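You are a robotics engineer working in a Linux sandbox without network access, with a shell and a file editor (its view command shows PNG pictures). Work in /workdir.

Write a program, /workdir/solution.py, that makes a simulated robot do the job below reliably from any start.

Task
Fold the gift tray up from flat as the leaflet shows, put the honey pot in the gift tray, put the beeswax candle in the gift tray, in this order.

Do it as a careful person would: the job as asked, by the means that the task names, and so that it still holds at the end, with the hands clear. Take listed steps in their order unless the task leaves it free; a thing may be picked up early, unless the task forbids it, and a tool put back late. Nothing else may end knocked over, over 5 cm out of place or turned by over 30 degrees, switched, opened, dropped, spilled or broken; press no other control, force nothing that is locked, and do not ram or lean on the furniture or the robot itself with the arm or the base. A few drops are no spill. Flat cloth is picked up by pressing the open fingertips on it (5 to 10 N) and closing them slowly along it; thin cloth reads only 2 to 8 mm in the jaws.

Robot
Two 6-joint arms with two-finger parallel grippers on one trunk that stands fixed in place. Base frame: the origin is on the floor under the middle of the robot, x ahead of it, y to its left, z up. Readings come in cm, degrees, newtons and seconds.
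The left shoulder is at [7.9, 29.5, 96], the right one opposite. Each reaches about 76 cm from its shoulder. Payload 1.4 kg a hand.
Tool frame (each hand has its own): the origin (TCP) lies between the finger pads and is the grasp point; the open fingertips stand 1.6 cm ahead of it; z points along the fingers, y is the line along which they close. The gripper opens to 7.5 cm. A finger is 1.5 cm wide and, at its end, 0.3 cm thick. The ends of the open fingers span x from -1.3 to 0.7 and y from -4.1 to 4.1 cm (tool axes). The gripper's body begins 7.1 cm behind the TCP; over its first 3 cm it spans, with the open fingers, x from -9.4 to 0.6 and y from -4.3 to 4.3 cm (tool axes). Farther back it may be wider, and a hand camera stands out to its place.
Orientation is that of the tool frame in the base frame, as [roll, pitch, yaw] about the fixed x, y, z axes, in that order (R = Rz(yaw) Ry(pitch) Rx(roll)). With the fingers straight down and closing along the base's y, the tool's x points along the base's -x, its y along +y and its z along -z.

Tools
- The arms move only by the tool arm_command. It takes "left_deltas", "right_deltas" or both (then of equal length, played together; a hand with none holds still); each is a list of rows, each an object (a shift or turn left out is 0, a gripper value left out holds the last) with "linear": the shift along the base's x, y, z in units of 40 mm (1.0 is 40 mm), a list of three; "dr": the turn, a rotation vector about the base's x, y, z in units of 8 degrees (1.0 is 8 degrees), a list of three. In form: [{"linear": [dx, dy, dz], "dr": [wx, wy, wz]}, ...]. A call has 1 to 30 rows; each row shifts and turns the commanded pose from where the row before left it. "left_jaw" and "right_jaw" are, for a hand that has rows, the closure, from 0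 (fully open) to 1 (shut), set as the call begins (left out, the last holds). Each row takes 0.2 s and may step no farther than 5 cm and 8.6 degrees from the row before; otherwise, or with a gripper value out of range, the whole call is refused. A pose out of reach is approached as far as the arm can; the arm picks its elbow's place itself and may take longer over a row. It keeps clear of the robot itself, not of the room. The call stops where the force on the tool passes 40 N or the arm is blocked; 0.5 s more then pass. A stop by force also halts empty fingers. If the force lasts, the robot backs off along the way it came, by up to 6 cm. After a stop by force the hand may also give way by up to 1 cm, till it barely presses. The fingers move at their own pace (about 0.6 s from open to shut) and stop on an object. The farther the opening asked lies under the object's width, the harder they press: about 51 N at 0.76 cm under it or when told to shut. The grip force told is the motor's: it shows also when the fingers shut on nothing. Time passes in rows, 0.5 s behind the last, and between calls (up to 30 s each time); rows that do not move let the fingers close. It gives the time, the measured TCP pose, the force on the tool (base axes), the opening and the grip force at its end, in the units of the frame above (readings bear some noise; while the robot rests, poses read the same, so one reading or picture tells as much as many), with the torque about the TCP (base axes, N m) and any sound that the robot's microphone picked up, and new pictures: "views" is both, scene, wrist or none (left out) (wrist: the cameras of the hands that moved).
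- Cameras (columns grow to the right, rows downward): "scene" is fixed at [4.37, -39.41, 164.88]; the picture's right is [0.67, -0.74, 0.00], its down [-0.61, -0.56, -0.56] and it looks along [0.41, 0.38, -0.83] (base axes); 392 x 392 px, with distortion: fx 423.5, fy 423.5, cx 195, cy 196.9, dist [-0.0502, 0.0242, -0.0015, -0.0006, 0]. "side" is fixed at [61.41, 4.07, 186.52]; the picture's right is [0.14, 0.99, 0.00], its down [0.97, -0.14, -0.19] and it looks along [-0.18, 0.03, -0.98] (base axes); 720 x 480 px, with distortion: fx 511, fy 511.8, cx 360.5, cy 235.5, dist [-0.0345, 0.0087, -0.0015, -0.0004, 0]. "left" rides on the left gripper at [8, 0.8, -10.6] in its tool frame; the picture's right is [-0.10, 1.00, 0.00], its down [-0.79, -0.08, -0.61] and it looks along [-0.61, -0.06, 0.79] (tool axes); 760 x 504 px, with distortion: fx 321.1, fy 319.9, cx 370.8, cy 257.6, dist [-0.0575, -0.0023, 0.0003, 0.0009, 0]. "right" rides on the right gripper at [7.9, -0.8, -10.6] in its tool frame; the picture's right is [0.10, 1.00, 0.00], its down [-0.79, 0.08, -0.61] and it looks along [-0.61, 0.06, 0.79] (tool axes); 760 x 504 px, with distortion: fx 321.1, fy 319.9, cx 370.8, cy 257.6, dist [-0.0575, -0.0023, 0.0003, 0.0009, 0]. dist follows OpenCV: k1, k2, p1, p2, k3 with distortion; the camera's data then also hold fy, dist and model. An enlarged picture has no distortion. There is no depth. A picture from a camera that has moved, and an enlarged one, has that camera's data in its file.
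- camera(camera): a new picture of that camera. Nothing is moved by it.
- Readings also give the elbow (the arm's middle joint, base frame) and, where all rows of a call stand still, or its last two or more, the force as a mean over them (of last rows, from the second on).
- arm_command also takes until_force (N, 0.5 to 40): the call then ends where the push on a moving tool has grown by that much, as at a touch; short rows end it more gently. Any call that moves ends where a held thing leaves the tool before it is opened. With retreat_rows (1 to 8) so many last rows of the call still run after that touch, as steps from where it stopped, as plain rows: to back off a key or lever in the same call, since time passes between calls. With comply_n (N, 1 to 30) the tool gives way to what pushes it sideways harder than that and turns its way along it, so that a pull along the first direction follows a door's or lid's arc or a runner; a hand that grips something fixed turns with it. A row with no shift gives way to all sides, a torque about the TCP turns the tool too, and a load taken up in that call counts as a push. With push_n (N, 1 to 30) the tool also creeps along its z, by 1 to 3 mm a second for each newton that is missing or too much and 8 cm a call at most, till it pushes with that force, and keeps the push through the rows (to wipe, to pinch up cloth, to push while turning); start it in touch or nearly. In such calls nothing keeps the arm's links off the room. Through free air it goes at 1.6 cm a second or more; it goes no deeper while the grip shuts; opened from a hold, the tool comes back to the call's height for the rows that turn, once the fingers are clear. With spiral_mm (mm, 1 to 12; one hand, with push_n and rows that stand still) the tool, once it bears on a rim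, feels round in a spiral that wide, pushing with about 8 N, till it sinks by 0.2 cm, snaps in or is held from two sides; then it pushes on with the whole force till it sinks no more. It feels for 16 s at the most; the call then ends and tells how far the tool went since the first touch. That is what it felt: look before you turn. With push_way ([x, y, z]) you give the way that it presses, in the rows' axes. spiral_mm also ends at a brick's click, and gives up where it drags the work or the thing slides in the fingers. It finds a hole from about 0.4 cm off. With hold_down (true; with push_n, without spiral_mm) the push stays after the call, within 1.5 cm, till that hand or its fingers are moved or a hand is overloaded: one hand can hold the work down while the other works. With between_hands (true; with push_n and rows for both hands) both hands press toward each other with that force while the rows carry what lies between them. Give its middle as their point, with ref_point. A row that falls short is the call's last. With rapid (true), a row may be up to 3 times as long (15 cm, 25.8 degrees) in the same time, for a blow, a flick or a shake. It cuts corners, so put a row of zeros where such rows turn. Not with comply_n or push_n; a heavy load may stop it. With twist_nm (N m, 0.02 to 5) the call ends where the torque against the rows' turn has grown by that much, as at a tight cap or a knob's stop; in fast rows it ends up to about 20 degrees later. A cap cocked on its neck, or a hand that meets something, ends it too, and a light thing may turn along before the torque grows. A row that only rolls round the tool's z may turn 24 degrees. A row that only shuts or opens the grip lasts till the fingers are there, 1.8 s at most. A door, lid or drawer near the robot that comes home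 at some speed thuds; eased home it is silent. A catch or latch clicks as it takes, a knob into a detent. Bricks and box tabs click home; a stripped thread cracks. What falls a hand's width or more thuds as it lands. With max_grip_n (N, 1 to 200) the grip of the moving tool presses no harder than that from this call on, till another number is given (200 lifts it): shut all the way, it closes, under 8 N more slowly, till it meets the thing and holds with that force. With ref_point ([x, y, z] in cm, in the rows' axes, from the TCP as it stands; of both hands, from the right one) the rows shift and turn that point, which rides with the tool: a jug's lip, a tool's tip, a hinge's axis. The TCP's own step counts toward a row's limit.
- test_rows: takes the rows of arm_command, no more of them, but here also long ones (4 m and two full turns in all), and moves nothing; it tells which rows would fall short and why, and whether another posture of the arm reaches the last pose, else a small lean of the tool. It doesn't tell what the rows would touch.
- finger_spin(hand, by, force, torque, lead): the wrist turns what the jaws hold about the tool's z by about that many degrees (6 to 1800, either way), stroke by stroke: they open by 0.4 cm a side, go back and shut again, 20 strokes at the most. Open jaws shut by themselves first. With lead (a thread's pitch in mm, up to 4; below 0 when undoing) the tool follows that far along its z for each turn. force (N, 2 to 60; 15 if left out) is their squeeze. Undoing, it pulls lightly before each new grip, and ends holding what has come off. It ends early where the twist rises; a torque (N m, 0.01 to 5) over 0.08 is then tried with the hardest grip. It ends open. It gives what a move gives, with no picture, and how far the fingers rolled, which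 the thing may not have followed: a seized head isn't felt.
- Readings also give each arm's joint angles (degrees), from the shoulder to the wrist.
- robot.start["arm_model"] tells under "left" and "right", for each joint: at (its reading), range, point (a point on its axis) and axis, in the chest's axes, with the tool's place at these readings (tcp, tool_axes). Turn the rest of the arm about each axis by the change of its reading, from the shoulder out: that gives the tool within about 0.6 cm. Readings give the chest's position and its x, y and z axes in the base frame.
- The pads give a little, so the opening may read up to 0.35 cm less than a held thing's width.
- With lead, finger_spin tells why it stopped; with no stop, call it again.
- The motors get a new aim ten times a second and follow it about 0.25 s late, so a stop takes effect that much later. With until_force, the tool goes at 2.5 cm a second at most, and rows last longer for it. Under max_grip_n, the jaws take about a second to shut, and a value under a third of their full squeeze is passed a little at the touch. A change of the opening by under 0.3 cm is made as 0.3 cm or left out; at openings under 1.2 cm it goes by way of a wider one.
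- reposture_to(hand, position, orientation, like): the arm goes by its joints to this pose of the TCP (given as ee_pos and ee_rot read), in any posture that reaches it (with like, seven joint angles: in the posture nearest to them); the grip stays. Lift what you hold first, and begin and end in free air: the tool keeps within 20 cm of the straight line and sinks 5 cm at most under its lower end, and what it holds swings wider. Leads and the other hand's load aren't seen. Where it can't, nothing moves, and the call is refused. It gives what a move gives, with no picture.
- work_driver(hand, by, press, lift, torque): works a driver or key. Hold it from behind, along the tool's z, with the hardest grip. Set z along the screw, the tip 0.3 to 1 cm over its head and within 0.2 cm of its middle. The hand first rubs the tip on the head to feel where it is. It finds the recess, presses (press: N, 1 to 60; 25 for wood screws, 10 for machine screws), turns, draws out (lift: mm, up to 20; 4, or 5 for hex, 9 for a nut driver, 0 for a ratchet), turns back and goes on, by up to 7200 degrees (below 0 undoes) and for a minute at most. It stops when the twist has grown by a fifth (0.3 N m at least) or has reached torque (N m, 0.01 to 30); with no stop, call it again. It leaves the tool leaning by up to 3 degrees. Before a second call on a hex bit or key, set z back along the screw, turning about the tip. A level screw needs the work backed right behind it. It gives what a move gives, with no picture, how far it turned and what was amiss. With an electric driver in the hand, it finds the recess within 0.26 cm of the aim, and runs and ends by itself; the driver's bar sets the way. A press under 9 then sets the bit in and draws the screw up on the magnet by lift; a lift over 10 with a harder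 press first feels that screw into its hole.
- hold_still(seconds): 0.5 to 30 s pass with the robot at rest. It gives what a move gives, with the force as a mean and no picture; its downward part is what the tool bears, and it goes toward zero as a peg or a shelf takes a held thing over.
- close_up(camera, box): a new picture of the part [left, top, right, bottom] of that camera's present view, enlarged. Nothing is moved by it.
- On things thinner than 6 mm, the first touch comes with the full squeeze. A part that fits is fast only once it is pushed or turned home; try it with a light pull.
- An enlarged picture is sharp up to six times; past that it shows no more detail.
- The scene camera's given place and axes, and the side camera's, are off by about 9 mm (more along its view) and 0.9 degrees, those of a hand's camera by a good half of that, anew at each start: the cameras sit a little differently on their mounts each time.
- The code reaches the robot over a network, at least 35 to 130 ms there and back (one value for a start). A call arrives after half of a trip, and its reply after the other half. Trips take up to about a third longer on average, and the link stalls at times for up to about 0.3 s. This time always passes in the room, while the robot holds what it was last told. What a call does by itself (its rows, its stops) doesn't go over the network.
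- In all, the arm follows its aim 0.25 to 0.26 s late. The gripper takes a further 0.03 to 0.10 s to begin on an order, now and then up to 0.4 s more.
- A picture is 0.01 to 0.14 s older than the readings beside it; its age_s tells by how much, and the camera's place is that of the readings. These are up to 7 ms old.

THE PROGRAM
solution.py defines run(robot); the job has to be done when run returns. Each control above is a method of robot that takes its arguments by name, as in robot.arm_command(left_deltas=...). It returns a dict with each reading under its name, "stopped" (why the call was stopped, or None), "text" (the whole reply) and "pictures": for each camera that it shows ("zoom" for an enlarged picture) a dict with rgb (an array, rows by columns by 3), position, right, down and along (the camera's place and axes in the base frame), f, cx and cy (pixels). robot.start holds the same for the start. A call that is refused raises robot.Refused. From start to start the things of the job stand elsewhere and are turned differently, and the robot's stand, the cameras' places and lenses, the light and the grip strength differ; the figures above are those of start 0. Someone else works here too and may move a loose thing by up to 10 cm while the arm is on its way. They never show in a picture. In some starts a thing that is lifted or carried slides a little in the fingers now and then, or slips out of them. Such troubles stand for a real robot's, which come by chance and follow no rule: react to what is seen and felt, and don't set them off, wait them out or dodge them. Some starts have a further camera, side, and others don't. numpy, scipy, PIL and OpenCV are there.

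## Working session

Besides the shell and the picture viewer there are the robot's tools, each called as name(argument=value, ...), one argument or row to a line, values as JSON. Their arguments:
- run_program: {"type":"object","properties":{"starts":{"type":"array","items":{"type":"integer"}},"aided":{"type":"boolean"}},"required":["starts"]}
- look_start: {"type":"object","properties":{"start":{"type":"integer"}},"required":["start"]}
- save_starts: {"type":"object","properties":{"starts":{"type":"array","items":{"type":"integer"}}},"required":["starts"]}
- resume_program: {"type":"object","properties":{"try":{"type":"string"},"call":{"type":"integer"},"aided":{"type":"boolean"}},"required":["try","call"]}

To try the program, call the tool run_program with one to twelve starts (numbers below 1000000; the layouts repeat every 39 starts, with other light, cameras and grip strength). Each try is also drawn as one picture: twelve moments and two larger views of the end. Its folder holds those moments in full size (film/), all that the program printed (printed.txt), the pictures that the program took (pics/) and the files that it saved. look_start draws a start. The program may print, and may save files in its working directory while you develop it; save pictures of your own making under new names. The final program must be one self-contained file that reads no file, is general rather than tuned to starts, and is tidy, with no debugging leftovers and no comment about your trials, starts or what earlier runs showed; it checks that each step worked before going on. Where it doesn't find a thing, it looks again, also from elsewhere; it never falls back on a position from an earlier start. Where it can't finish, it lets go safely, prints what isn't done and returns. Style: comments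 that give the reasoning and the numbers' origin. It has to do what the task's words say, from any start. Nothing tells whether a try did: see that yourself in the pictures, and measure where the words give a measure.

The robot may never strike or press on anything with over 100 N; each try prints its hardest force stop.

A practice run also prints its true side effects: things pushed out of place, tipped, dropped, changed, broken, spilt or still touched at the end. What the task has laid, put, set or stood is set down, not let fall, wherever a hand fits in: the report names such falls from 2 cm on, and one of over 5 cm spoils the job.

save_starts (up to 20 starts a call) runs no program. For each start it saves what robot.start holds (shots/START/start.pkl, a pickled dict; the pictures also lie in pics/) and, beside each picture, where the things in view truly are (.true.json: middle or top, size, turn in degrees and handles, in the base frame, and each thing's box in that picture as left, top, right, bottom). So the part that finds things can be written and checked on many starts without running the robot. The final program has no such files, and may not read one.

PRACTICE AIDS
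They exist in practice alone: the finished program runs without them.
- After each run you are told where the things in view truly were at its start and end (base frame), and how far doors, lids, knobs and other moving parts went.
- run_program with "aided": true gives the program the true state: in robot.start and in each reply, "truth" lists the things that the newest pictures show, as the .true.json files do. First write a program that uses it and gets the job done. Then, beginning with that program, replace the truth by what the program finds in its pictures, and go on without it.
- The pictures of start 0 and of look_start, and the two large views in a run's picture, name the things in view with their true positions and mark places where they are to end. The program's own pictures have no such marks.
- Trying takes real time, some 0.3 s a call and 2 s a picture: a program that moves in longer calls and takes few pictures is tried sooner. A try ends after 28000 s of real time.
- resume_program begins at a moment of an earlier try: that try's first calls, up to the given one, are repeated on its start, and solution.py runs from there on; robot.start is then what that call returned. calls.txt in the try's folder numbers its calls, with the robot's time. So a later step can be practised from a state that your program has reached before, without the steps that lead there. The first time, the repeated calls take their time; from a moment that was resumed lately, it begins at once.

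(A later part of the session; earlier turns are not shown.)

```bash
cd /workdir && sed -n 1,330p src/f_job.py
```

```text
# ---------------------------------------------------------------- folding

# A crease keeps this part of a bend that is held for some seconds, less about 3 degrees.
KEPT, SETTING_TIME = 0.615, 4.0
# A wall that leans out lifts its ears, and under 84 degrees they keep the rolled end's tabs out of their
# slots. An ear that sticks out is caught by the rising end flap and levers its wall outward.
WALL_ANGLE, EAR_ANGLE = 89.0, 93.0
# From 134 degrees on the roots of a wall's ears bear on the floor; this force takes it on to about 150.
CREASING_FORCE = 18.0
# With its ears folded in, a wall goes no farther than this before their tips meet the floor.
WALL_STOP = 94.0
FIRST_BEND, DROOP, ROCK = 115.0, 10.0, 65.0
SCOOP_GAP, EAR_GAP, STRADDLE = 5.5, 5.0, 3.0
SLIDING_FORCE, PIN_FORCE = 5.0, 11.0
# The card's friction on the table, and the moment (N cm) of the blank's weight about the table's edge.
FRICTION, TIPPING_MOMENT = 0.55, 3.6
# Distances and directions from which the hands watch the tray; the later ones serve when it is not seen.
POSTS = (25, 90), (36, 90), (30, 60), (30, 115)
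# The inner fingertip's way in rolling an end, as u, z, the hand's tilt and the opening: first it sweeps
# the flap up and over, then it tucks the inner wall down along the arc that this swings in.
SWEEP = [(20.0, 11.0, 22, 0.0), (19.5, 4.8, 22, 0.0), (17.0, 5.3, 22, 0.0), (15.0, 6.8, 22, 0.0), (13.0, 7.5, 22, 0.0),
         (10.5, 7.5, 22, 5.0), (9.0, 7.5, 22, 5.0), (6.6, 7.2, 22, 5.0)]
TUCK = [(4.7, 6.0, 22, 5.0), (4.7, 4.4, 12, 4.5), (5.2, 3.0, 4, 3.9), (5.6, 1.8, 0, 3.5), (6.1, 0.9, 0, 3.0),
        (6.8, 0.8, 0, 2.2)]


def springs_back_to(bend):
    return KEPT * bend - 3


def overbend_for(angle):
    return (angle + 3) / KEPT


def leanings(tilts=(14, 28), step=45):
    """(tilt, tool axes) for a finger that only has to press."""
    return [(tilt, pointing(camera, tilt, way)) for camera in range(90, 271, 45)
            for tilt, way in [(0, 0), *itertools.product(tilts, range(0, 360, step))]]


def dragging(poses):
    """The poses after the first, each with the force that presses the card down and overcomes its friction."""
    return [pose.pressing(SLIDING_FORCE * (FRICTION * way / (length(way) + 0.05) - UP))
            for pose, way in zip(poses[1:], np.diff([pose.point for pose in poses], axis=0))]


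class Folder(Mover):
    """The leaflet's steps. Each one looks before it touches the tray, and looks again at what it has done."""

    def __init__(self, robot):
        super().__init__(robot)
        self.presses = dict.fromkeys(SIGNS, 0)
        self.clicked = set()
        # How often each step, as (name, arguments...), has been begun.
        self.tries = collections.Counter()
        self.outcomes = [{}]

    def survey(self):
        """Calibrates the arms on the flat blank, and finds it, the table's edge, the pot and the candle."""
        start = self.robot.start["pictures"]
        shots = [(arm, view, arm.joints_in(view)) for arm in self.arms for view in [View(start[arm.name])]]
        for arm in self.arms:
            self.synchronise(arm)
        # From the outside across the table, then back at its front edge, then forward at the things.
        stations = [((38, 27, 97), 110, 5, 0), ((30, 18, 93), 165, 15, 180), ((30, 27, 99), 180, 8, 0),
                    ((34, 36, 95), 200, 4, 180), ((33, 16, 96), 215, 4, 180)]
        for number, ((x, y, z), camera, tilt, way) in enumerate(stations):
            x, y = [x, y] + min(self.variety - 1, 1) * self.dice.uniform(0, 6, 2)
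            self.travel({arm: Pose([x, y * arm.side, z], pointing(camera * arm.side, tilt, way)) for arm in self.arms},
                        gaps=dict.fromkeys(self.arms, OPEN))
            shots += [(arm, *self.picture(arm)) for arm in self.arms]
            if number == 2:
                for arm in self.arms:
                    self.tracker.seat_camera(arm, [view for owner, view, _ in shots if owner is arm])
            if number >= 2 and self.make_out(shots):
                return
        raise Failed("the blank, the table's edge, the pot or the candle was not found")

    def make_out(self, shots):
        """Tries to find everything in the survey's pictures, taking the newest ones first."""
        self.tray.state[[0, 1, 5]] = 42, 0, 0
        self.tray.state[:] = search([view for _, view, _ in shots[-2:]], self.tray, 26, 2.0, 90, 5.0).state
        self.tracker.doubt(10, 30)
        sights = []
        for arm, view, joints in shots[::-1]:
            if self.tracker.fit(arm, view, joints, 6, 10):
                sights.append((arm, view, joints))
        for arm, view, joints in sights:
            arm.place_camera(view, arm.true_pose(joints), arm.error)
        if not all(sum(owner is arm for owner, _, _ in sights) >= 2 for arm in self.arms):
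            return False
        views = [view for _, view, _ in sights]
        self.edge = find_table_edge(views, self.tray)
        if self.edge is None:
            return False
        for name in SHAPES:
            self.things[name] = find_thing(name, views, self.tray, (self.edge + 4, -55), (self.edge + 40, 62))
        self.things = {name: foot for name, foot in self.things.items() if foot is not None}
        return len(self.things) == len(SHAPES)

    def watching(self, arm, distance=25, way=90):
        """A pose beside the tray from which this hand's camera sees it in the clear half of its picture."""
        axes = pointing(180 + 15 * arm.side, 35, -way * arm.side)
        point = self.tray.middle - axes @ [-1, 0, distance]
        return self.above(arm, Pose([max(point[0], 30), *point[1:]], axes), CRUISE)

    def begin_alone(self, options, what, gap):
        """Brings a hand to the first pose of the best (score, arm, poses, ...), while the other watches from afar."""
        idle = {arm: self.watching(arm, 36) for arm in self.arms}
        paths, *chosen = self.choose([(score, {arm: poses, self.other(arm): [idle[self.other(arm)]] * len(poses)},
                                       arm, poses, *more) for score, arm, poses, *more in options], what)
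        self.travel({arm: poses[0] for arm, poses in paths.items()}, gaps={chosen[0]: gap})
        return chosen

    def expect(self, hinges, *outcomes):
        """Notes the angles that a step may leave these creases at, the intended ones first."""
        angles = [*outcomes, [self.tray[hinge] for hinge in hinges]]
        self.outcomes = [dict(zip(hinges, np.atleast_1d(outcome))) for outcome in angles]

    def review(self, *post):
        """Sets both hands to watch, and finds what has become of the tray and where the things now stand."""
        self.travel({arm: self.watching(arm, *post) for arm in self.arms})
        for arm in self.arms:
            if length(arm.pose.point - arm.aim.point) > 1.2 or length(turn_vector(arm.pose.axes @ arm.aim.axes.T)) > 2.2:
                self.synchronise(arm)
        self.tray.lay()
        self.tracker.doubt(0.8, 4, folds={hinge: 8 if hinge in self.outcomes[0] else 2.5 for hinge in HINGES})
        for e in self.clicked:
            # A locked end holds its ears and the long walls square, and hides the edges that would show it.
            for hinge in [("wall", s) for s in SIGNS] + [("ear", e, s) for s in SIGNS]:
                self.tray[hinge] = 89
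                self.tracker.reset(36 + HINGES.index(hinge), 0.5)
        views = self.look(*self.arms, guesses=[self.tray.folded(outcome) for outcome in self.outcomes])
        self.outcomes = [{}]
        self.notice(views)
        edge = find_table_edge(views, self.tray)
        if edge is not None and abs(edge - self.edge) < 1.5:
            self.edge = edge

    def has_moved(self, *arms):
        """Looks at the tray once more, and tells whether it is no longer where the hands were sent for it."""
        before = self.tray.copy()
        self.look(*arms)
        return length(self.tray.middle - before.middle) > 1.5 or abs(wrap(self.tray.yaw - before.yaw)) > 6

    # ---- sliding the flat blank

    def slide(self, stages):
        """Slides the flat blank through these states with a fingertip of each hand pressed on it."""
        tray = self.tray
        choices = {arm: [] for arm in self.arms}
        for arm, (u, v) in itertools.product(self.arms, itertools.product((-11.5, -6, 0, 6, 11.5), (-8.5, 0, 8.5))):
            points = np.array([stage.at(u, v, CARD) for stage in stages])
            if points[:, 0].min() > self.edge + 3 and (points[2] - stages[2].middle)[1] * arm.side > 4:
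                # A finger that digs in as it is held back jams, and one that lifts loses the card.
                way = (points[-1] - points[0]) / (length(points[-1] - points[0]) + 1)
                postures = [(self.ease(arm, poses[::2]) - abs(arm.digs_in(poses[2], way)) - tilt / 150, poses)
                            for tilt, axes in leanings() for poses in [[touching(point, axes) for point in points]]]
                choices[arm] += sorted(postures, key=lambda posture: -posture[0])[:4]
        # Fingers far apart and on opposite sides of the middle steer best.
        options = [(min(a, b, apart(left[::2], 0, right[::2], 0) - 5) + length(left[0].point - right[0].point) / 30
                    - length(left[0].point + right[0].point - 2 * tray.middle) / 20,
                    {arm: [poses[0].moved(4 * UP), poses[0], *dragging(poses)]
                     for arm, poses in zip(self.arms, (left, right))})
                   for (a, left), (b, right) in itertools.product(*choices.values())]
        paths, = self.choose(options, "slide the blank")
        self.travel({arm: poses[0] for arm, poses in paths.items()}, gaps=dict.fromkeys(self.arms, 0.0))
        if self.has_moved(*self.arms):
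            return
        self.press({arm: poses[1] for arm, poses in paths.items()}, SLIDING_FORCE)
        # The soft arms trail and the fingers creep, so what is still missing is seen and made up.
        goal, spots = stages[-1], {arm: tray.local(arm.pose.point) for arm in self.arms}
        for _ in range(5):
            spin, shift = wrap(goal.yaw - tray.yaw), goal.middle - tray.middle
            creep = max(length(tray.local(arm.pose.point) - spot) for arm, spot in spots.items())
            if abs(spin) < 4 and length(shift) < 0.9 or creep > 3:
                break
            drags = {arm: dragging([Pose(arm.aim.turned(part * spin * UP, tray.middle).point + part * shift * [1, 1, 0],
                                         arm.aim.axes) for part in np.linspace(0, 1, 6)]) for arm in self.arms}
            if (min(self.room(arm, poses) for arm, poses in drags.items()) < 0.3 or self.objection(drags)
                    or max(length(arm.aim.point - arm.pose.point) for arm in self.arms) > 3.5):
                break
            self.move(drags, pace=1.5, rest=2)
            tray.move(0.85 * spin * UP, tray.middle, 0.85 * shift).lay()
            self.tracker.doubt(2, 10)
            self.look(*self.arms, span=4, loaded=True)
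        self.move({arm: [arm.pose.moved(UP), arm.pose.moved([0, 2 * arm.side, 6])] for arm in self.arms}, pace=2.5, rest=1)

    def way_to_edge(self):
        """The next stages toward lying lengthwise to the robot, with one end flap out over the table's edge."""
        askew = wrap(self.tray.yaw, 180)
        # The robot's column, at x = 8.2, stops the blank's end, which is up to 21 cm from its middle.
        x = max(self.edge + (9 if abs(askew) < 40 else 13), 31)
        plans = [self.tray.stages([x, lane], np.clip(-askew, -50, 50)) for lane in np.arange(-14, 15, 2)]
        # Both hands work best in the middle, but the blank must pass the pot and the candle.
        return max(plans, key=lambda plan: 10 * min(self.berth(*plan[1:]), 3) - abs(plan[-1].middle[1]))

    # ---- the creases

    def swing(self, arm, hinge, hold, angle):
        """Turns a gripped panel about its crease; the table holds the floor against it."""
        angles = np.linspace(self.tray.lay()[hinge], angle, int(abs(angle - self.tray[hinge]) / 12) + 2)
        self.go(arm, *[self.tray.folded({hinge: a}).place(hinge, hold) for a in angles[1:]], pace=0.9, rest=1)
        self.tray[hinge] = angle

    def crease(self, arm, hinge, hold, bend):
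        """Overbends a gripped panel, follows it back to where it stands by itself, and lets go."""
        self.swing(arm, hinge, hold, bend)
        self.wait(SETTING_TIME)
        self.swing(arm, hinge, hold, springs_back_to(bend))
        self.let_go(arm)

    def pinch(self, arm):
        self.grip(arm, 0)
        # The card reads 0.2 cm in the jaws.
        if arm.gap < 0.08:
            raise Failed("the fingers missed the card")

    def let_go(self, arm):
        self.grip(arm, STRADDLE)
        self.go(arm, arm.aim.back(4.5), pace=1.5)

    def wall_holds(self, s, places=(-3, 0, 3), leans=(-30, -15, 0, 15, 30)):
        return [on_panel(u, s * (WALL_HINGE + 2.3), lean - 90 * s, flip)
                for u in places for lean in leans for flip in SIGNS]

    def scoops(self, hand, s, places):
        """The eight best ways (score, poses) for a hand to slip a finger under a flat wall and swing it up."""
        tray, wall, ways = self.tray, ("wall", s), []
        for hold in self.wall_holds(s, places):
            swing = [tray.folded({wall: a}).place(wall, hold) for a in (35, 80, FIRST_BEND, springs_back_to(FIRST_BEND))]
            # The lower fingertip goes 2.4 cm in under the wall, clear of the table, where it would jam.
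            entry = touching(tray.at(hold.point[0], s * (WALL_EDGE - 2.4), 0.6), swing[0].axes, SCOOP_GAP)
            outside = entry.moved(4.5 * s * tray.axes[:, 1])
            poses = [outside.moved(3 * UP), outside, entry]
            ways.append((min(self.ease(hand, poses, SCOOP_GAP), self.ease(hand, swing)),
                         poses + swing[1:] + [swing[-1].back(4.5)]))
        return sorted(ways, key=lambda way: -way[0])[:8]

    def in_turn(self, hand, scoop, helper, poses):
        """Both hands' poses in step: one waits under the wall till its helper has left, and then swings it."""
        poses = poses + [poses[0], self.above(helper, poses[0], CRUISE), self.watching(helper)]
        return {hand: scoop[:2] + scoop[2:3] * (len(poses) - 2) + scoop[3:],
                helper: poses + [self.watching(helper, 36)] * len(scoop[3:])}

    def scoop(self, hand, wall, entry, pivot, axis, tip):
        """Has the blank tipped about an axis by tip(degrees) till a wall's edge is up, and goes in under it."""
        flat = self.tray
        spot = wall, flat.local(entry.point)[0], wall[1] * WALL_EDGE
        rate = np.radians(np.cross(axis, flat.face(*spot)[0] - pivot)[2])
        tipped, edge = [flat.copy().move(a * axis, pivot) for a in np.arange(-1, 7, 0.1) / rate], flat.face(*spot)[0]
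        # The edge should be 2 cm up; the fingertip just gets under it at 1.4.
        for least in 2.0, 1.8, 1.6, 1.4, 1.4:
            tip(np.clip((TABLE + 3.0 - edge[2]) / rate, -6, 12))
            view = self.picture(hand)[0]
            contrast, best = max((edge_contrast(view, state, *spot), k) for k, state in enumerate(tipped))
            # The edge gives 0.4 to 0.65, anything else in view under 0.15.
            if contrast < 0.25:
                raise Failed("the wall's edge was not seen")
            edge = tipped[best].face(*spot)[0]
            if least < edge[2] - TABLE < 4.4:
                # The higher the edge, the farther the finger can keep from the table.
                shift = (edge - flat.face(*spot)[0]) * [1, 1, 0] + np.clip((edge[2] - TABLE - 1.8) / 2, 0, 0.7) * UP
                return self.go(hand, hand.aim.moved(shift * UP), entry.moved(shift), pace=0.7)
        raise Failed("the blank did not tip up")

    def stand_up(self, hand, s):
        """Shuts the fingers on the wall that lies on the lower one, and folds it."""
        tray, wall = self.tray, ("wall", s)
        self.expect([wall], springs_back_to(FIRST_BEND) - 5, 45, 22)
        self.pinch(hand)
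        # The closing finger lifts this side of the blank and pushes it away a little.
        tray.move(9 * s * tray.axes[:, 0], tray.at(0, -s * WALL_HINGE), -0.9 * s * tray.axes[:, 1])
        tray[wall] = 27
        self.tracker.doubt(1.0, 3, 3, {wall: 5})
        # The wall is in the fingers, so the look only refines where its crease is.
        with contextlib.suppress(Failed):
            self.look(self.other(hand), loaded=True)
        self.go(self.other(hand), self.watching(self.other(hand), 36), pace=3)
        self.crease(hand, wall, tray.hold_of(wall, hand.pose), FIRST_BEND)

    def seesaw_presses(self, presser, s):
        """(score, poses, lever) for pressing the end flap down beyond the table's edge, off its side s."""
        tray = self.tray
        for lever, v, tilt in itertools.product((2.6, 1.9, 1.5, 1.2, 0.9, 0.6), (2.5, 4.5), (15, 21, 26, 30)):
            point = tray.at(0, -s * v, CARD)
            point += tray.axes[:, 0] * (self.edge - lever - point[0]) / tray.axes[0, 0]
            touch = touching(point, pointing(180, tilt, 180))
            poses = [touch.moved([3.5, 0, 3]), touch, touch.moved(-0.25 * lever * UP).pressing(-TIPPING_MOMENT / lever * UP),
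                     touch.moved([0.4, 0, 0.4])]
            # The edge is known to about 0.5 cm. The robot's guard lets a hand nearer the more it leans
            # back, but from 21 degrees on the gripper's wide root is in the way of the rising blank.
            promise = np.exp(-0.5 / lever ** 2 - (max(tilt - 21, 0) / 15) ** 2)
            yield promise * min(self.ease(presser, poses) + 1, 2), poses, lever

    def first_wall(self):
        """Seesaws the blank on the table's edge to get under a long wall, and folds that."""
        far, options = np.sign(self.tray.axes[0, 0]), []
        for hand in self.arms:
            presser, s = self.other(hand), int(far * hand.side)
            for (a, scoop), (b, press, lever) in itertools.product(self.scoops(hand, s, (3 * far, 5.5 * far)),
                                                                   self.seesaw_presses(presser, s)):
                a = min(a, apart(scoop[1:3], SCOOP_GAP, press[1:3], 0) - 3, 2)
                options.append((min(a, 1 + a / 10) * max(b, 0), self.in_turn(hand, scoop, presser, press),
                                hand, ("wall", s), lever))
        paths, hand, wall, lever = self.choose(options, "seesaw the blank")
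        presser = self.other(hand)
        self.travel({arm: poses[0] for arm, poses in paths.items()}, gaps={hand: SCOOP_GAP, presser: 0})
        if self.has_moved(*self.arms):
            return
        self.move({arm: poses[1:2] for arm, poses in paths.items()}, pace=0.5)

        def tip(more):
            force = np.clip(TIPPING_MOMENT / lever * more / 10 - presser.force[2], 0, 12)
            self.go(presser, presser.aim.moved(-lever * sin(more) * UP).pressing(-force * UP), pace=0.3, rest=1)

        self.scoop(hand, wall, paths[hand][2], np.array([self.edge, 0, TABLE]), -LEFT, tip)
        self.go(presser, *paths[presser][3:5], pace=0.5)
        self.travel({presser: self.watching(presser)})
        self.stand_up(hand, wall[1])

    def take(self, arm, panel, hold):
        """Goes down over a standing panel from just above it and grips it. Returns the grip as it came out."""
        pose = self.tray.place(panel, hold)
        self.go(arm, pose.back(4.5), pose)
        self.pinch(arm)
        return self.tray.hold_of(panel, arm.pose)
```

```bash
cd /workdir && sed -n 330,650p src/f_job.py
```

```text
    def second_wall(self, s):
        """Tips the blank up by the standing wall to get under the other one, and folds that."""
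        tray, standing, options = self.tray, ("wall", -s), []
        pivot, axis = tray.at(0, -s * WALL_HINGE), s * tray.axes[:, 0]
        for hand in self.arms:
            holder = self.other(hand)
            for (a, scoop), hold in itertools.product(self.scoops(hand, s, (-3, 0, 3)), self.wall_holds(-s)):
                pose = tray.place(standing, hold)
                poses = [pose.back(4.5), pose, pose.turned(24 * axis, pivot)]
                b = min(self.ease(holder, poses, STRADDLE), apart(scoop[:3], SCOOP_GAP, poses, STRADDLE) - 5)
                options.append((min(a, b) + (a + b) / 10, self.in_turn(hand, scoop, holder, poses), hand, hold))
        paths, hand, hold = self.choose(options, "tip the blank up")
        holder, before = self.other(hand), tray.copy()
        self.travel({arm: poses[0] for arm, poses in paths.items()}, gaps={hand: SCOOP_GAP, holder: STRADDLE})
        if self.has_moved(*self.arms):
            return
        outside, entry = tray.follow(before, paths[hand][1:3])
        self.go(hand, outside)
        self.take(holder, standing, hold)
        upright = holder.aim

        def tip(more):
            self.go(holder, holder.aim.turned(more * axis, pivot), pace=0.6, rest=1)

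        # The crease opens by some degrees before it bears the blank's weight.
        tip(DROOP)
        self.scoop(hand, ("wall", s), entry, pivot, axis, tip)
        self.go(holder, upright, pace=0.6)
        self.let_go(holder)
        self.travel({holder: self.watching(holder)})
        self.stand_up(hand, s)

    def comfort(self, tray):
        """How well a crosswise tray lies: the hands need 10 cm round its ears, and reach best at x = 37, y = 0."""
        ears = np.array([tray.at(12 * e, WALL_HINGE * s) for e in SIGNS for s in SIGNS])
        room = min(length(ears - foot).min() for foot in self.things.values())
        return min(room, 10) / 2 - (tray.middle[1] / 8) ** 2 - abs(tray.middle[0] - 37) / 8

    def ways_across(self):
        """The stages of the best ways to lie crosswise, turning either way, so that each hand has one end."""
        places = list(itertools.product(np.maximum([33, 35, 37, 39], self.edge + 7), range(-8, 11, 2)))
        return [max((self.tray.stages(place, spin) for place in places),
                    key=lambda plan: min(self.berth(*plan[1:]), 3) + self.comfort(plan[-1]))
                for spin in wrap(np.array([90, -90]) - self.tray.yaw) if abs(spin) < 110]

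    def lies_across(self):
        return (abs(wrap(self.tray.yaw - 90, 180)) < 15
                and all(self.comfort(stages[-1]) < self.comfort(self.tray) + 0.5 for stages in self.ways_across()))

    def turn_across(self):
        self.drag(self.ways_across())

    def shift_tray(self):
        """Drags the tray a little way, for a step that does not succeed where it lies."""
        tray = self.tray
        x = tray.middle[0] + (3 if tray.middle[0] < max(38, self.edge + 10) else -3)
        self.drag([tray.stages([x, tray.middle[1] + y], -wrap(tray.yaw, 90)) for y in (-2, 0, 2)])

    def drag(self, ways):
        """Drags the tray by a wall through one of these lists of stages; through half of it if the wrist can't do more."""
        tray, options = self.tray, []
        standing = [s for s in SIGNS if tray["wall", s] > 40]
        for stages, count, s, upright in itertools.product(ways, (5, 3), standing, (0, 1)):
            wall, berth = ("wall", s), min(self.berth(*stages[1:]), 3)
            held = [stage.folded({wall: max(tray[wall], 85 * upright)}) for stage in stages[:count]]
            for arm, hold in itertools.product(self.arms, self.wall_holds(s, (0,))):
                poses = [stage.place(wall, hold) for stage in [tray, *held[::2], stages[count - 1]]]
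                poses = [poses[0].back(4.5)] + poses + [poses[-1].back(4.5)]
                room = min(self.ease(arm, poses, STRADDLE), berth, 1.5)
                if room > 0.2:
                    score = min(room, 0.8) * count + (room + berth + max(self.comfort(stages[-1]), -2)) / 4
                    options.append((score, arm, poses, wall, hold, held))
        arm, _, wall, hold, held = self.begin_alone(options, "drag the tray", STRADDLE)
        if self.has_moved(*self.arms):
            return
        hold = self.take(arm, wall, hold)
        self.go(arm, *[stage.place(wall, hold).moved(0.7 * UP) for stage in [tray, *held[1:]]])
        tray.state[:6] = held[-1].state[:6]
        self.go(arm, tray.place(wall, hold), pace=0.5)
        self.let_go(arm)

    def pin(self, works, spots, swept, what, gap):
        """Chooses among (score, arm, poses, ...) for one hand, and pins the floor at one of the spots with the other.

        The pinning hand keeps clear of the tray as it is and as it will be (swept). Returns the
        working hand, which is then at its first pose, its poses and the rest; None if the tray has moved.
        """
        tray, options, walls = self.tray, [], self.tray.rim("floor")
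        for worker in self.arms:
            holder = self.other(worker)
            best = sorted((work for work in works if work[1] is worker and work[0] > 0), key=lambda work: -work[0])[:6]
            for spot, (tilt, axes) in itertools.product(spots, leanings((14, 21, 28, 35), 30)) if best else ():
                touch = touching(tray.at(*spot, CARD), axes)
                pin = [touch.moved(7.5 * UP), touch]
                b = min(2 * finger_room(touch, 0, walls) - 0.5, self.spare(holder, pin))
                if b > 0:
                    b = min(b, self.ease(holder, pin, 0, tray), self.ease(holder, pin[1:], 0, swept))
                for a, _, poses, *more in best if b > 0.1 else ():
                    c = apart(poses, gap, pin[1:], 0) - 5
                    options.append((min(a, b, c) + (a + b + min(c, 3)) / 10 - tilt / 80,
                                    {worker: poses, holder: pin + [touch.pressing(-PIN_FORCE * UP)] * (len(poses) - 2)},
                                    worker, *more))
        paths, worker, *more = self.choose(options, what)
        holder, before = self.other(worker), tray.copy()
        self.travel({arm: poses[0] for arm, poses in paths.items()}, gaps={worker: gap, holder: 0})
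        if self.has_moved(*self.arms):
            return None
        touch, = tray.follow(before, paths[holder][1:2])
        self.press({holder: touch}, PIN_FORCE)
        self.tracker.doubt(0.3, 1.5)
        self.look(worker)
        return worker, tray.follow(before, paths[worker]), *more

    def unpin(self, holder):
        self.go(holder, holder.pose, holder.pose.moved(7.5 * UP), pace=2)

    def set_wall(self, s):
        """Pushes a wall over the floor and presses its crease, so that it stands upright afterward."""
        tray, wall, works = self.tray, ("wall", s), []
        bend, inward = overbend_for(WALL_ANGLE), -s * tray.axes[:, 1]
        top = np.array([tray.face(wall, u, s * WALL_EDGE)[0] for u in np.arange(-6, 6, 0.3)])
        # The push is a little steeper than square to the overbent wall, which spares the soft wrist.
        # A wall that has been pressed before and still leans needs more.
        push = (CREASING_FORCE + 1.5 * self.presses[s]) * (0.36 * inward - 0.93 * UP)
        for arm, u, (tilt, axes) in itertools.product(self.arms, (-3, 3), leanings((20, 35))):
            if axes[:, 2] @ inward > -0.01 and tray.at(u, 0)[1] * arm.side > tray.middle[1] * arm.side:
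                faces = [tray.folded({wall: a}).face(wall, u, s * (WALL_HINGE + 4.1)) for a in np.linspace(tray[wall], bend, 9)]
                arc = [touching(point, axes, 0, normal) for point, normal in faces]
                poses = [arc[0].moved(5 * UP - 2.5 * inward), arc[0].moved(-2.5 * inward)] + arc
                # A flank that overhangs the wall's top edge would jam on it.
                flank = min(finger_room(arc[0], 0, top) + 0.5, 0.3)
                room = min(self.ease(arm, poses, 0, tray, wall), 2)
                works.append((min(room + axes[:, 2] @ inward, 3 * room, 1.5 + 4 * flank), arm, poses + [arc[-1].pressing(push)]))
        taken = self.pin(works, [(u, -2.5 * s) for u in (-5, 5)], tray.folded({wall: bend}), "push a wall over", 0)
        if taken:
            arm, (*poses, _) = taken
            self.expect([wall, ("ear", 1, s), ("ear", -1, s)], (WALL_ANGLE, -23, -23), (94, -42, -42), (82, -5, -5))
            self.go(arm, *poses[:3], pace=0.8, rest=1)
            self.insist(arm, poses[3:], 5.5)
            # The sideways part comes first, or the finger would slide down the still steep wall.
            self.go(arm, poses[-1].pressing(push * [1, 1, 0.35]), poses[-1].pressing(push))
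            self.presses[s] += 1
            self.wait(SETTING_TIME)
            self.go(arm, poses[-1], *poses[-3::-2], poses[0])
            self.unpin(self.other(arm))

    def arm_at(self, e):
        """The arm on the side of this end of the crosswise tray."""
        return self.arm(e * self.tray.axes[1, 0])

    def fold_ear(self, e, s):
        """Grips an ear from above and swings it in across the end."""
        tray, arm, ear, works = self.tray, self.arm_at(e), ("ear", e, s), []
        # The whole swing is more than the wrist can roll, so one finger pushes the ear as far as 20 degrees.
        angles = np.linspace(max(tray[ear], 20), overbend_for(EAR_ANGLE), 5)
        for lean, flip in itertools.product((-30, -15, 0, 15, 30), SIGNS):
            hold = on_panel(e * (EAR_HINGE + 4.2), s * (WALL_HINGE + 2.4), lean - 90 * s, flip)
            swing = [tray.folded({ear: a}).place(ear, hold) for a in angles]
            # Askew to the ear, the outer finger would pass its end, so the hand starts nearer to the crease.
            nearer = hold.moved(-1.3 * e * sin(angles[0] - tray[ear]) * FORWARD)
            astride = Pose(tray.place(ear, nearer).point, swing[0].axes)
            poses = [astride.moved(4.5 * UP), astride, *swing, swing[2].back(4.5)]
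            works.append((min(self.ease(arm, poses[:2], EAR_GAP, tray), self.ease(arm, poses[2:], 0.3, tray, ear)),
                          arm, poses, hold))
        places = (6, 11.5) if tray["outer", -e] < 10 else (6,)
        taken = self.pin(works, [(-e * u, v) for u in places for v in (-2, 2)], tray, "fold an ear", EAR_GAP)
        if taken:
            _, poses, hold = taken
            self.expect([ear], 90, 65, 45, 22)
            self.go(arm, *poses[:3])
            self.pinch(arm)
            tray[ear] = angles[0]
            hold = tray.hold_of(ear, arm.pose)
            tray["wall", s] = WALL_ANGLE
            self.crease(arm, ear, hold, angles[-1])
            self.unpin(self.other(arm))

    def straighten(self, s):
        """Bends a wall with folded ears in again, since its crease's friction keeps any lean that it is given."""
        tray, wall, options = self.tray, ("wall", s), []
        for arm, hold in itertools.product(self.arms, self.wall_holds(s)):
            poses = [tray.place(wall, hold).back(4.5), tray.place(wall, hold), tray.folded({wall: WALL_STOP}).place(wall, hold)]
            options.append((self.ease(arm, poses, STRADDLE, tray, wall), arm, poses, hold))
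        arm, _, hold = self.begin_alone(options, "straighten a wall", STRADDLE)
        if self.has_moved(*self.arms):
            return
        self.expect([wall], WALL_ANGLE)
        hold = self.take(arm, wall, hold)
        self.swing(arm, wall, hold, WALL_STOP + 4)
        self.swing(arm, wall, hold, WALL_ANGLE)
        self.let_go(arm)

    def raise_end(self, e):
        """Rocks the tray up over the crease of an end flap, which lies on the table; the flap then stands off it."""
        tray, flap, options = self.tray, ("outer", e), []
        pivot, axis = tray.at(e * OUTER_HINGE, 0), e * tray.axes[:, 1]
        for arm, s in itertools.product(self.arms, SIGNS):
            wall = ("wall", s)
            for hold in self.wall_holds(s, leans=(-35, -20, -8, 8, 20, 35)):
                pose, firm = tray.place(wall, hold), tray.folded({wall: WALL_STOP}).place(wall, hold)
                poses = [pose.back(4.5), pose] + [firm.turned(a * axis, pivot) for a in np.linspace(0, ROCK, 5)]
                room = min(self.ease(arm, poses[:2], STRADDLE, tray, wall), self.ease(arm, poses))
                options.append((room * max(-poses[-1].axes[2, 2], 0.1), arm, poses, wall, hold))
        arm, _, wall, hold = self.begin_alone(options, "rock the tray", STRADDLE)
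        if self.has_moved(*self.arms):
            return
        self.expect([flap], springs_back_to(ROCK) - 5, 20)
        hold = self.take(arm, wall, hold)
        # Held against its stop, the wall is not worked loose by the rocking.
        self.swing(arm, wall, hold, WALL_STOP)
        pivot, axis = tray.at(e * OUTER_HINGE, 0), e * tray.axes[:, 1]
        poses = [arm.aim.turned(a * axis, pivot) for a in np.linspace(0, ROCK, 7)]
        self.go(arm, *poses[1:], pace=0.9)
        self.wait(SETTING_TIME)
        self.go(arm, *poses[-2::-1], pace=0.9)
        self.swing(arm, wall, hold, WALL_ANGLE)
        self.let_go(arm)

    def way_round(self, e):
        """The inner fingertip's way in rolling this end, from the state that it is in."""
        if self.tray["top", e] + self.tray["inner", e] < 60:
            return SWEEP + TUCK
        # An end that has sprung open again lies over its ears like a roof. The outer finger takes it up
        # by its corner; the inner one, 5.9 cm farther in and 3 cm higher, passes over the roof.
        way = [(OUTER_HINGE + END_HEIGHT * cos(a) - 6.0, END_HEIGHT * sin(a) + 2.8, 38, 6.5)
               for a in np.linspace(self.tray["outer", e], 85, 4)]
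        (u, z, *hand) = way[0]
        return [(u + 2, 12, *hand), (u + 2, z, *hand), *way, *TUCK]

    def roll_end(self, e):
        """Sweeps an end flap up and over with one finger while the other backs it, and seats its tabs."""
        tray, arm, way, works = self.tray, self.arm_at(e), self.way_round(e), []
        inward = angle_of(*(-e * tray.axes[:2, 0]))
        for camera in (90, -90):
            poses = []
            for u, z, tilt, gap in way:
                axes = pointing(inward + camera, tilt, inward)
                closing = axes[:, 1] * np.sign(axes[:, 1] @ unit(inward))
                poses.append(Pose(tray.at(e * u, 0, z) - gap / 2 * closing, axes))
            works.append((min(self.ease(arm, [pose], gap) for pose, (*_, gap) in zip(poses, way)), arm, poses))
        spots = [(-e * u, v) for u in (4, 5, 6) for v in (-3, -1.5, 0, 1.5, 3)]
        taken = self.pin(works, spots, tray, "roll an end", way[0][3])
        if taken:
            hinges, stood = [("outer", e), ("top", e), ("inner", e)], tray["outer", e] > 80
            self.expect(hinges, (52, 42, 68), (90, 70, 110), (52, 30, 5), (25, 42, 68))
            self.heard = ""
            for (*_, gap), pose in zip(way[1:], taken[1][1:]):
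                self.insist(arm, [pose], 4.0, gap=gap, pace=0.6)
            self.seat_tabs(arm, e)
            self.unpin(self.other(arm))
            # An end that stood by itself even before has its tabs in, whether they were heard or not.
            if "click" in self.heard or stood:
                self.clicked.add(e)
                self.outcomes.insert(0, dict.fromkeys(hinges, 90))
                self.travel({self.other(arm): self.watching(self.other(arm))})
                self.level_top(arm, e)

    def seat_tabs(self, arm, e):
        """Pinches the rolled end shut and draws its inner wall down, which puts the tabs into their slots."""
        # The tabs scrape over the floor for their last 2 cm, and jam unless they are pushed from low down.
        for height in (0.9, 1.9, 1.4):
            pose = Pose(self.tray.at(e * EAR_HINGE, 0, height), arm.aim.axes)
            self.nudge(arm, pose, gap=0 if height < 1 else None)
            self.grip(arm, 0)
            if abs(arm.gap - 3 * CARD) > 0.2:
                raise Failed("the end did not close round its ears")
            # Lightly shut fingers slip on the outer wall and take the inner one down with them.
            self.grip(arm, 0, 6)
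            self.nudge(arm, pose.moved(-0.5 * UP).pressing(-11 * UP), rest=2)
            self.nudge(arm, arm.pose)
            if "click" in self.heard:
                break
            self.grip(arm, 1.4)
        self.grip(arm, STRADDLE)
        self.go(arm, pose.moved(7 * UP), pace=1.5)

    def level_top(self, arm, e):
        """Presses the strip on top of a rolled end level, since its creases' friction leaves it 10 degrees short."""
        # Turned by 40 degrees, the shut fingertips span the strip with half a cm to spare on either side.
        touches = [Pose(self.tray.at(e * (EAR_HINGE - 0.45), 0, END_HEIGHT), turn(spin * UP) @ arm.aim.axes)
                   for spin in (40, -40)]
        touch = max(touches, key=lambda pose: self.ease(arm, [pose]))
        self.go(arm, touch.moved(2.5 * UP), gap=0, pace=1.5)
        self.press({arm: touch}, 17)
        self.go(arm, arm.pose, touch.moved(3 * UP))

    def locked(self, e):
        return e in self.clicked and self.tray["outer", e] > 75

    def next_fold(self):
        """The leaflet's first step that is not done yet, as (method, arguments...); None when the tray stands."""
        tray = self.tray
        low, high = sorted(SIGNS, key=lambda s: tray["wall", s])
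        open_ends = [e for e in SIGNS if not self.locked(e)]
        if tray["wall", high] < 40:
            stages = self.way_to_edge()
            there = (abs(stages[-1].middle - tray.middle)[:2] < [1.5, 4]).all() and abs(wrap(tray.yaw, 180)) < 7
            return (self.first_wall,) if there else (self.slide, stages)
        if tray["wall", low] < 40:
            return self.second_wall, low
        if open_ends and not self.lies_across():
            return (self.turn_across,)
        walls = [low, high] if len(open_ends) == 2 else []
        rolls = sum(self.tries["roll_end", e] for e in SIGNS)
        # An ear a few degrees short is folded once more, but is no reason to give up.
        ears = [(e, s) for e in open_ends for s in SIGNS
                if not (83 if self.tries["fold_ear", e, s] < 2 else 76) < tray["ear", e, s] < 105]
        todo = ([(self.set_wall, s) for s in walls if tray["wall", s] < 84 and max(tray["ear", e, s] for e in SIGNS) < 45]
                + [(self.fold_ear, *ear) for ear in ears]
                + [(self.raise_end, e) for e in open_ends if tray["outer", e] < 27]
                + [(self.straighten, s) for s in walls if tray["wall", s] < 85 and self.tries["straighten", s] <= rolls]
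                + [(self.roll_end, e) for e in open_ends])
        return todo[0] if todo else None
```

```bash
cd /workdir && cat src/g_fill.py; cat mk.py; cat sum.sh; cat dry.sh
```

```text
# ---------------------------------------------------------------- filling the tray

# Each thing is gripped at this height: the pot at its middle, the domed candle where it is widest.
GRIP_HEIGHT = {"honey pot": 3.0, "beeswax candle": 1.4}
# The two stand this far from the middle of the tray, whose inside is 16 cm long.
SPOT = 3.6
# The pot's weight pulls the hand 1.5 cm under these heights.
LOW, OVER_THE_WALL, HOVER = 3.0, END_HEIGHT + 3.0, 9.5


def width_of(name):
    return 2 * SHAPES[name][..., 0].max()


class Job(Folder):
    def ways_in(self, name):
        """(score, arm, poses) to pick a thing up, carry it low to the tray, lift it over the wall and set it down."""
        tray, foot, ways = self.tray, self.things[name], []
        arm = self.arm(foot[1] - tray.middle[1])
        spot = max((tray.at(u, 0, CARD) for u in (-SPOT, SPOT)),
                   key=lambda spot: sum(length(spot - self.things[other]) for other in self.placed) - length(spot - foot) / 10)
        outside = [point for point in np.linspace(foot, spot, 40) if (abs(tray.local(point)[:2]) > [14, 11]).any()]
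        beside = [foot, *outside][-1]
        # The fingers lean only about their closing line, so that the pads lie flat on the thing's sides.
        for camera, tilt in itertools.product(range(0, 360, 20), (0, 12, 24, 36, 48)):
            grasp = Pose(foot + GRIP_HEIGHT[name] * UP, pointing(camera, tilt, camera + 180)).back(-0.7)
            pick = [grasp.back(HOVER), grasp]
            a = self.ease(arm, pick, OPEN, tray, name)
            for spin in range(-100, 101, 20) if a > 0 else ():
                carry = [grasp.turned(part * spin * UP, foot).moved(place - foot + lift * UP) for part, place, lift in (
                    (0.5, (foot + beside) / 2, LOW), (1, beside, LOW), (1, beside, OVER_THE_WALL),
                    (1, spot, OVER_THE_WALL - CARD), (1, spot, 0))]
                b = self.ease(arm, carry, width_of(name) + 1.6, tray, name)
                ways.append((min(a, b) + (a + b) / 10 - tilt / 100 - abs(spin) / 500 if b > 0 else b, arm, pick + carry))
        return ways

    def seek(self, arm, name):
        """Looks for a thing that is not where it was, from several sides and ever farther round."""
        foot = self.things[name]
        for camera, shift in (180, 0), (180 - 60 * arm.side, 8), (180 + 60 * arm.side, -8):
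            self.travel({arm: self.above(arm, Pose(foot + [-4, shift * arm.side, 0], pointing(camera)), CRUISE + 8)})
            if name in self.notice([self.picture(arm)[0]], 25):
                return
        raise Failed(f"the {name} was not seen")

    def put_in(self, name):
        """Stands the pot or the candle in the tray."""
        planned, shift = self.things[name], np.zeros(3)
        arm, (_, grasp, *carry) = self.begin_alone(self.ways_in(name), f"put the {name} in the tray", OPEN)
        # It may be moved while the hand is on its way, so the last look is from just above it.
        for distance in HOVER, 6.0:
            self.go(arm, grasp.moved(shift).back(distance), rest=1)
            if name not in self.notice([self.picture(arm)[0]]):
                return self.seek(arm, name)
            shift = self.things[name] - planned
            if length(shift) > 2.5 or name in self.placed:
                return
        grasp = grasp.moved(shift)
        self.go(arm, grasp.back(6.0), grasp.back(1.5))
        self.go(arm, grasp, pace=0.4, rest=1)
        self.grip(arm, 0, 25)
        try:
            self.carry(arm, name, grasp, carry)
        except Failed:
            if self.holds(arm, name):
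                self.go(arm, arm.pose, *self.route(arm, grasp.moved(2 * UP), grasp.point[2] + OVER_THE_WALL))
                self.set_down(arm, name, grasp)
            else:
                self.things[name] = np.array([*arm.pose.point[:2], TABLE])
            raise

    def holds(self, arm, name):
        return abs(arm.gap - width_of(name)) < 0.8

    def carry(self, arm, name, grasp, way):
        """Takes the gripped thing low over the table to the tray, then over its wall and down into it."""
        def go(*poses, **options):
            if not self.holds(arm, name):
                raise Failed(f"the {name} is not in the fingers")
            self.go(arm, *poses, **options)

        before = self.tray.copy()
        go(grasp.moved(LOW * UP), pace=0.6)
        go(*way[:2], pace=1.5)
        self.look(self.other(arm))
        rise, over, down = self.tray.follow(before, way[2:])
        go(rise, over, rest=1)
        # The weight pulls the soft arm aside by up to a cm, which is made up before the narrow way down.
        down = down.moved((over.point - arm.pose.point) * [1, 1, 0])
        go(down.moved(2 * UP))
        go(down.moved(UP))
        self.set_down(arm, name, down)
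        self.placed[name] = self.tray.local(self.things[name])

    def set_down(self, arm, name, pose):
        """Lowers the held thing till the surface bears it, which going 3 mm too far makes sure of, and lets go."""
        self.go(arm, pose.moved(-0.3 * UP), pace=0.3, rest=2)
        self.things[name] = np.array([*arm.pose.back(0.7).point[:2], TABLE])
        self.go(arm, Pose(arm.pose.point * [1, 1, 0] + arm.aim.point * UP, arm.aim.axes), gap=width_of(name) + 1.6, rest=3)
        self.go(arm, arm.aim.moved(OVER_THE_WALL * UP))

    def next_step(self):
        if len(self.things) < len(SHAPES):
            return (self.survey,)
        return self.next_fold() or next(((self.put_in, name) for name in SHAPES if name not in self.placed), None)

    def back_off(self):
        """Opens what the fingers hold and takes both hands up and out of the work, as far as they will go."""
        for arm in self.arms:
            if 0.08 < arm.gap < OPEN - 0.3:
                with contextlib.suppress(Failed):
                    self.grip(arm, min(arm.gap + 2.0, OPEN))
        for arm in 2 * sorted(self.arms, key=lambda arm: -arm.pose.point[2]):
            # Straight back along the fingers is best; near the robot's body or the other hand it may be barred.
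            for out in [arm.pose.back(3), *(arm.pose.moved([x, y * arm.side, 3]) for x, y in ((0, 0), (3, 0), (1, 3)))]:
                way = [self.above(arm, out, height) for height in (TABLE, TABLE + 9, CRUISE)]
                way.append(self.above(arm, way[-1].moved(max(26 - arm.side * out.point[1], 0) * arm.side * LEFT), CRUISE))
                with contextlib.suppress(Failed):
                    if length(arm.pose.point - way[-1].point) > 6 and not self.objection({arm: way}):
                        self.go(arm, *way, pace=1.5)
        for arm in self.arms:
            with contextlib.suppress(Failed):
                self.synchronise(arm)

    def attempt(self, action, *arguments):
        """Does one step and gets clear if it goes wrong. Tells whether all went well."""
        try:
            action(*arguments)
        except Failed as failure:
            print(f"{action.__name__}: {failure}")
            self.back_off()
            return False
        return True

    def work(self):
        failures = collections.Counter()
        while step := self.next_step():
            name = (step[0].__name__, *(part for part in step[1:] if isinstance(part, (int, str))))
            self.tries[name] += 1
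            if self.tries[name] > (14 if step[0] == self.slide else 8):
                raise Failed(f"{name[0]} did not succeed")
            self.variety = 1 + 0.5 * failures[name]
            if failures[name] % 3 == 2 and max(self.tray["wall", s] for s in SIGNS) > 40:
                self.attempt(self.shift_tray)
                failures[name] += 1
            else:
                failures[name] += not self.attempt(*step)
            if self.edge is not None and not any(self.attempt(self.review, *post) for post in POSTS):
                raise Failed("the tray was lost from sight")


def run(robot):
    job = Job(robot)
    try:
        job.work()
        print("The tray is folded, with the honey pot and the beeswax candle in it.")
    except Failed as failure:
        left = [] if all(map(job.locked, SIGNS)) else ["folding the tray"]
        left += [f"putting the {name} in" for name in SHAPES if name not in job.placed]
        print(f"Stopped because {failure}. Not done: {', '.join(left) or 'the last look at the result'}.")
import sys,glob,pickle,base64,zlib
# mk.py final | mk.py K1 [run K0]: builds solution.py
s=''.join(open(f).read() for f in sorted(glob.glob('src/*.py')))
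if sys.argv[1]!='final':
    state,k0,n0='',0,0
    if len(sys.argv)>2:
        d=glob.glob(f'runs/{sys.argv[2]}*')[0]; k0=int(sys.argv[3]); b=open(f'{d}/state{k0}.pkl','rb').read(); n0=pickle.loads(b)[0]
        state=base64.b64encode(zlib.compress(b)).decode(); print('resume',d[5:],'call',n0)
    s+=open('dev/truth.py').read()+f'STATE={state!r}\nK0={k0}\nK1={sys.argv[1]}\nN0={n0}\n'+open('dev/hook.py').read()
import os
if os.environ.get("X"): s+=open("dev/"+os.environ["X"]+".py").read()
open('solution.py','w').write(s); compile(s,'solution.py','exec')
#!/bin/bash
# sum.sh run [start]: one line for each step
for d in /workdir/runs/$1_start${2:-*}; do echo "## ${d##*/}"; python3 - $d <<'P'
import sys,re
line=''
for l in open(sys.argv[1]+'/out.txt'):
    l=l.rstrip()
    if l.startswith('==='): p=l.split(); k=f'{p[2]}@{p[4]}'
    elif l.startswith('>>>'): line=k+' '+re.sub(r"[\[\]',]",'',l[4:])
    elif l.startswith('FAILED'): line+=' **'+l[7:130]+'**'
    elif '!!' in l: line+=' click' if 'click' in l else ' (left)' if 'left the tool' in l else ' ['+l.split('[',1)[1][1:60]+']'
    elif l.startswith('<<<'):
        e,t=l[4:].split('| T'); t=t.split('edge')[0]
        E=re.findall(r'[WEO][-\d/?]+',e); T=re.findall(r'[WEO][-\d/?]+',t)
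        kind={'first_wall':'W','second_wall':'W','set_wall':'WE','fold_ear':'E','raise_end':'EO','roll_end':'WO','turn_across':'W'}.get(line.split()[1],'')
        pos=re.sub(r',-?0\.[01]\)',')',e.split(' W')[0].split(' E')[0].split(' O')[0]) if line.split()[1] in('slide','turn_across','survey','roll_end') else ''
        print(line,pos,*[x for x in E if x[0] in kind],*(['|']+[x for x in T if x[0] in kind] if kind else [])); line=''
    elif l.startswith('FINISHED'): print(l)
    elif re.match(r'[\w<>.]+(Error|Failed|Slipped)',l): print(line,l[:200]); line=''
P
done
#!/bin/bash
cd /workdir; python3 dev/dry.py ${1:-30} $(seq 0 2 38) > /tmp/a & python3 dev/dry.py ${1:-30} $(seq 1 2 37) > /tmp/b; wait; cat /tmp/a /tmp/b | sort -n | sed -E 's/no posture was found to//; s/, (.)[a-z]* / \1/g' | cut -c1-200
```

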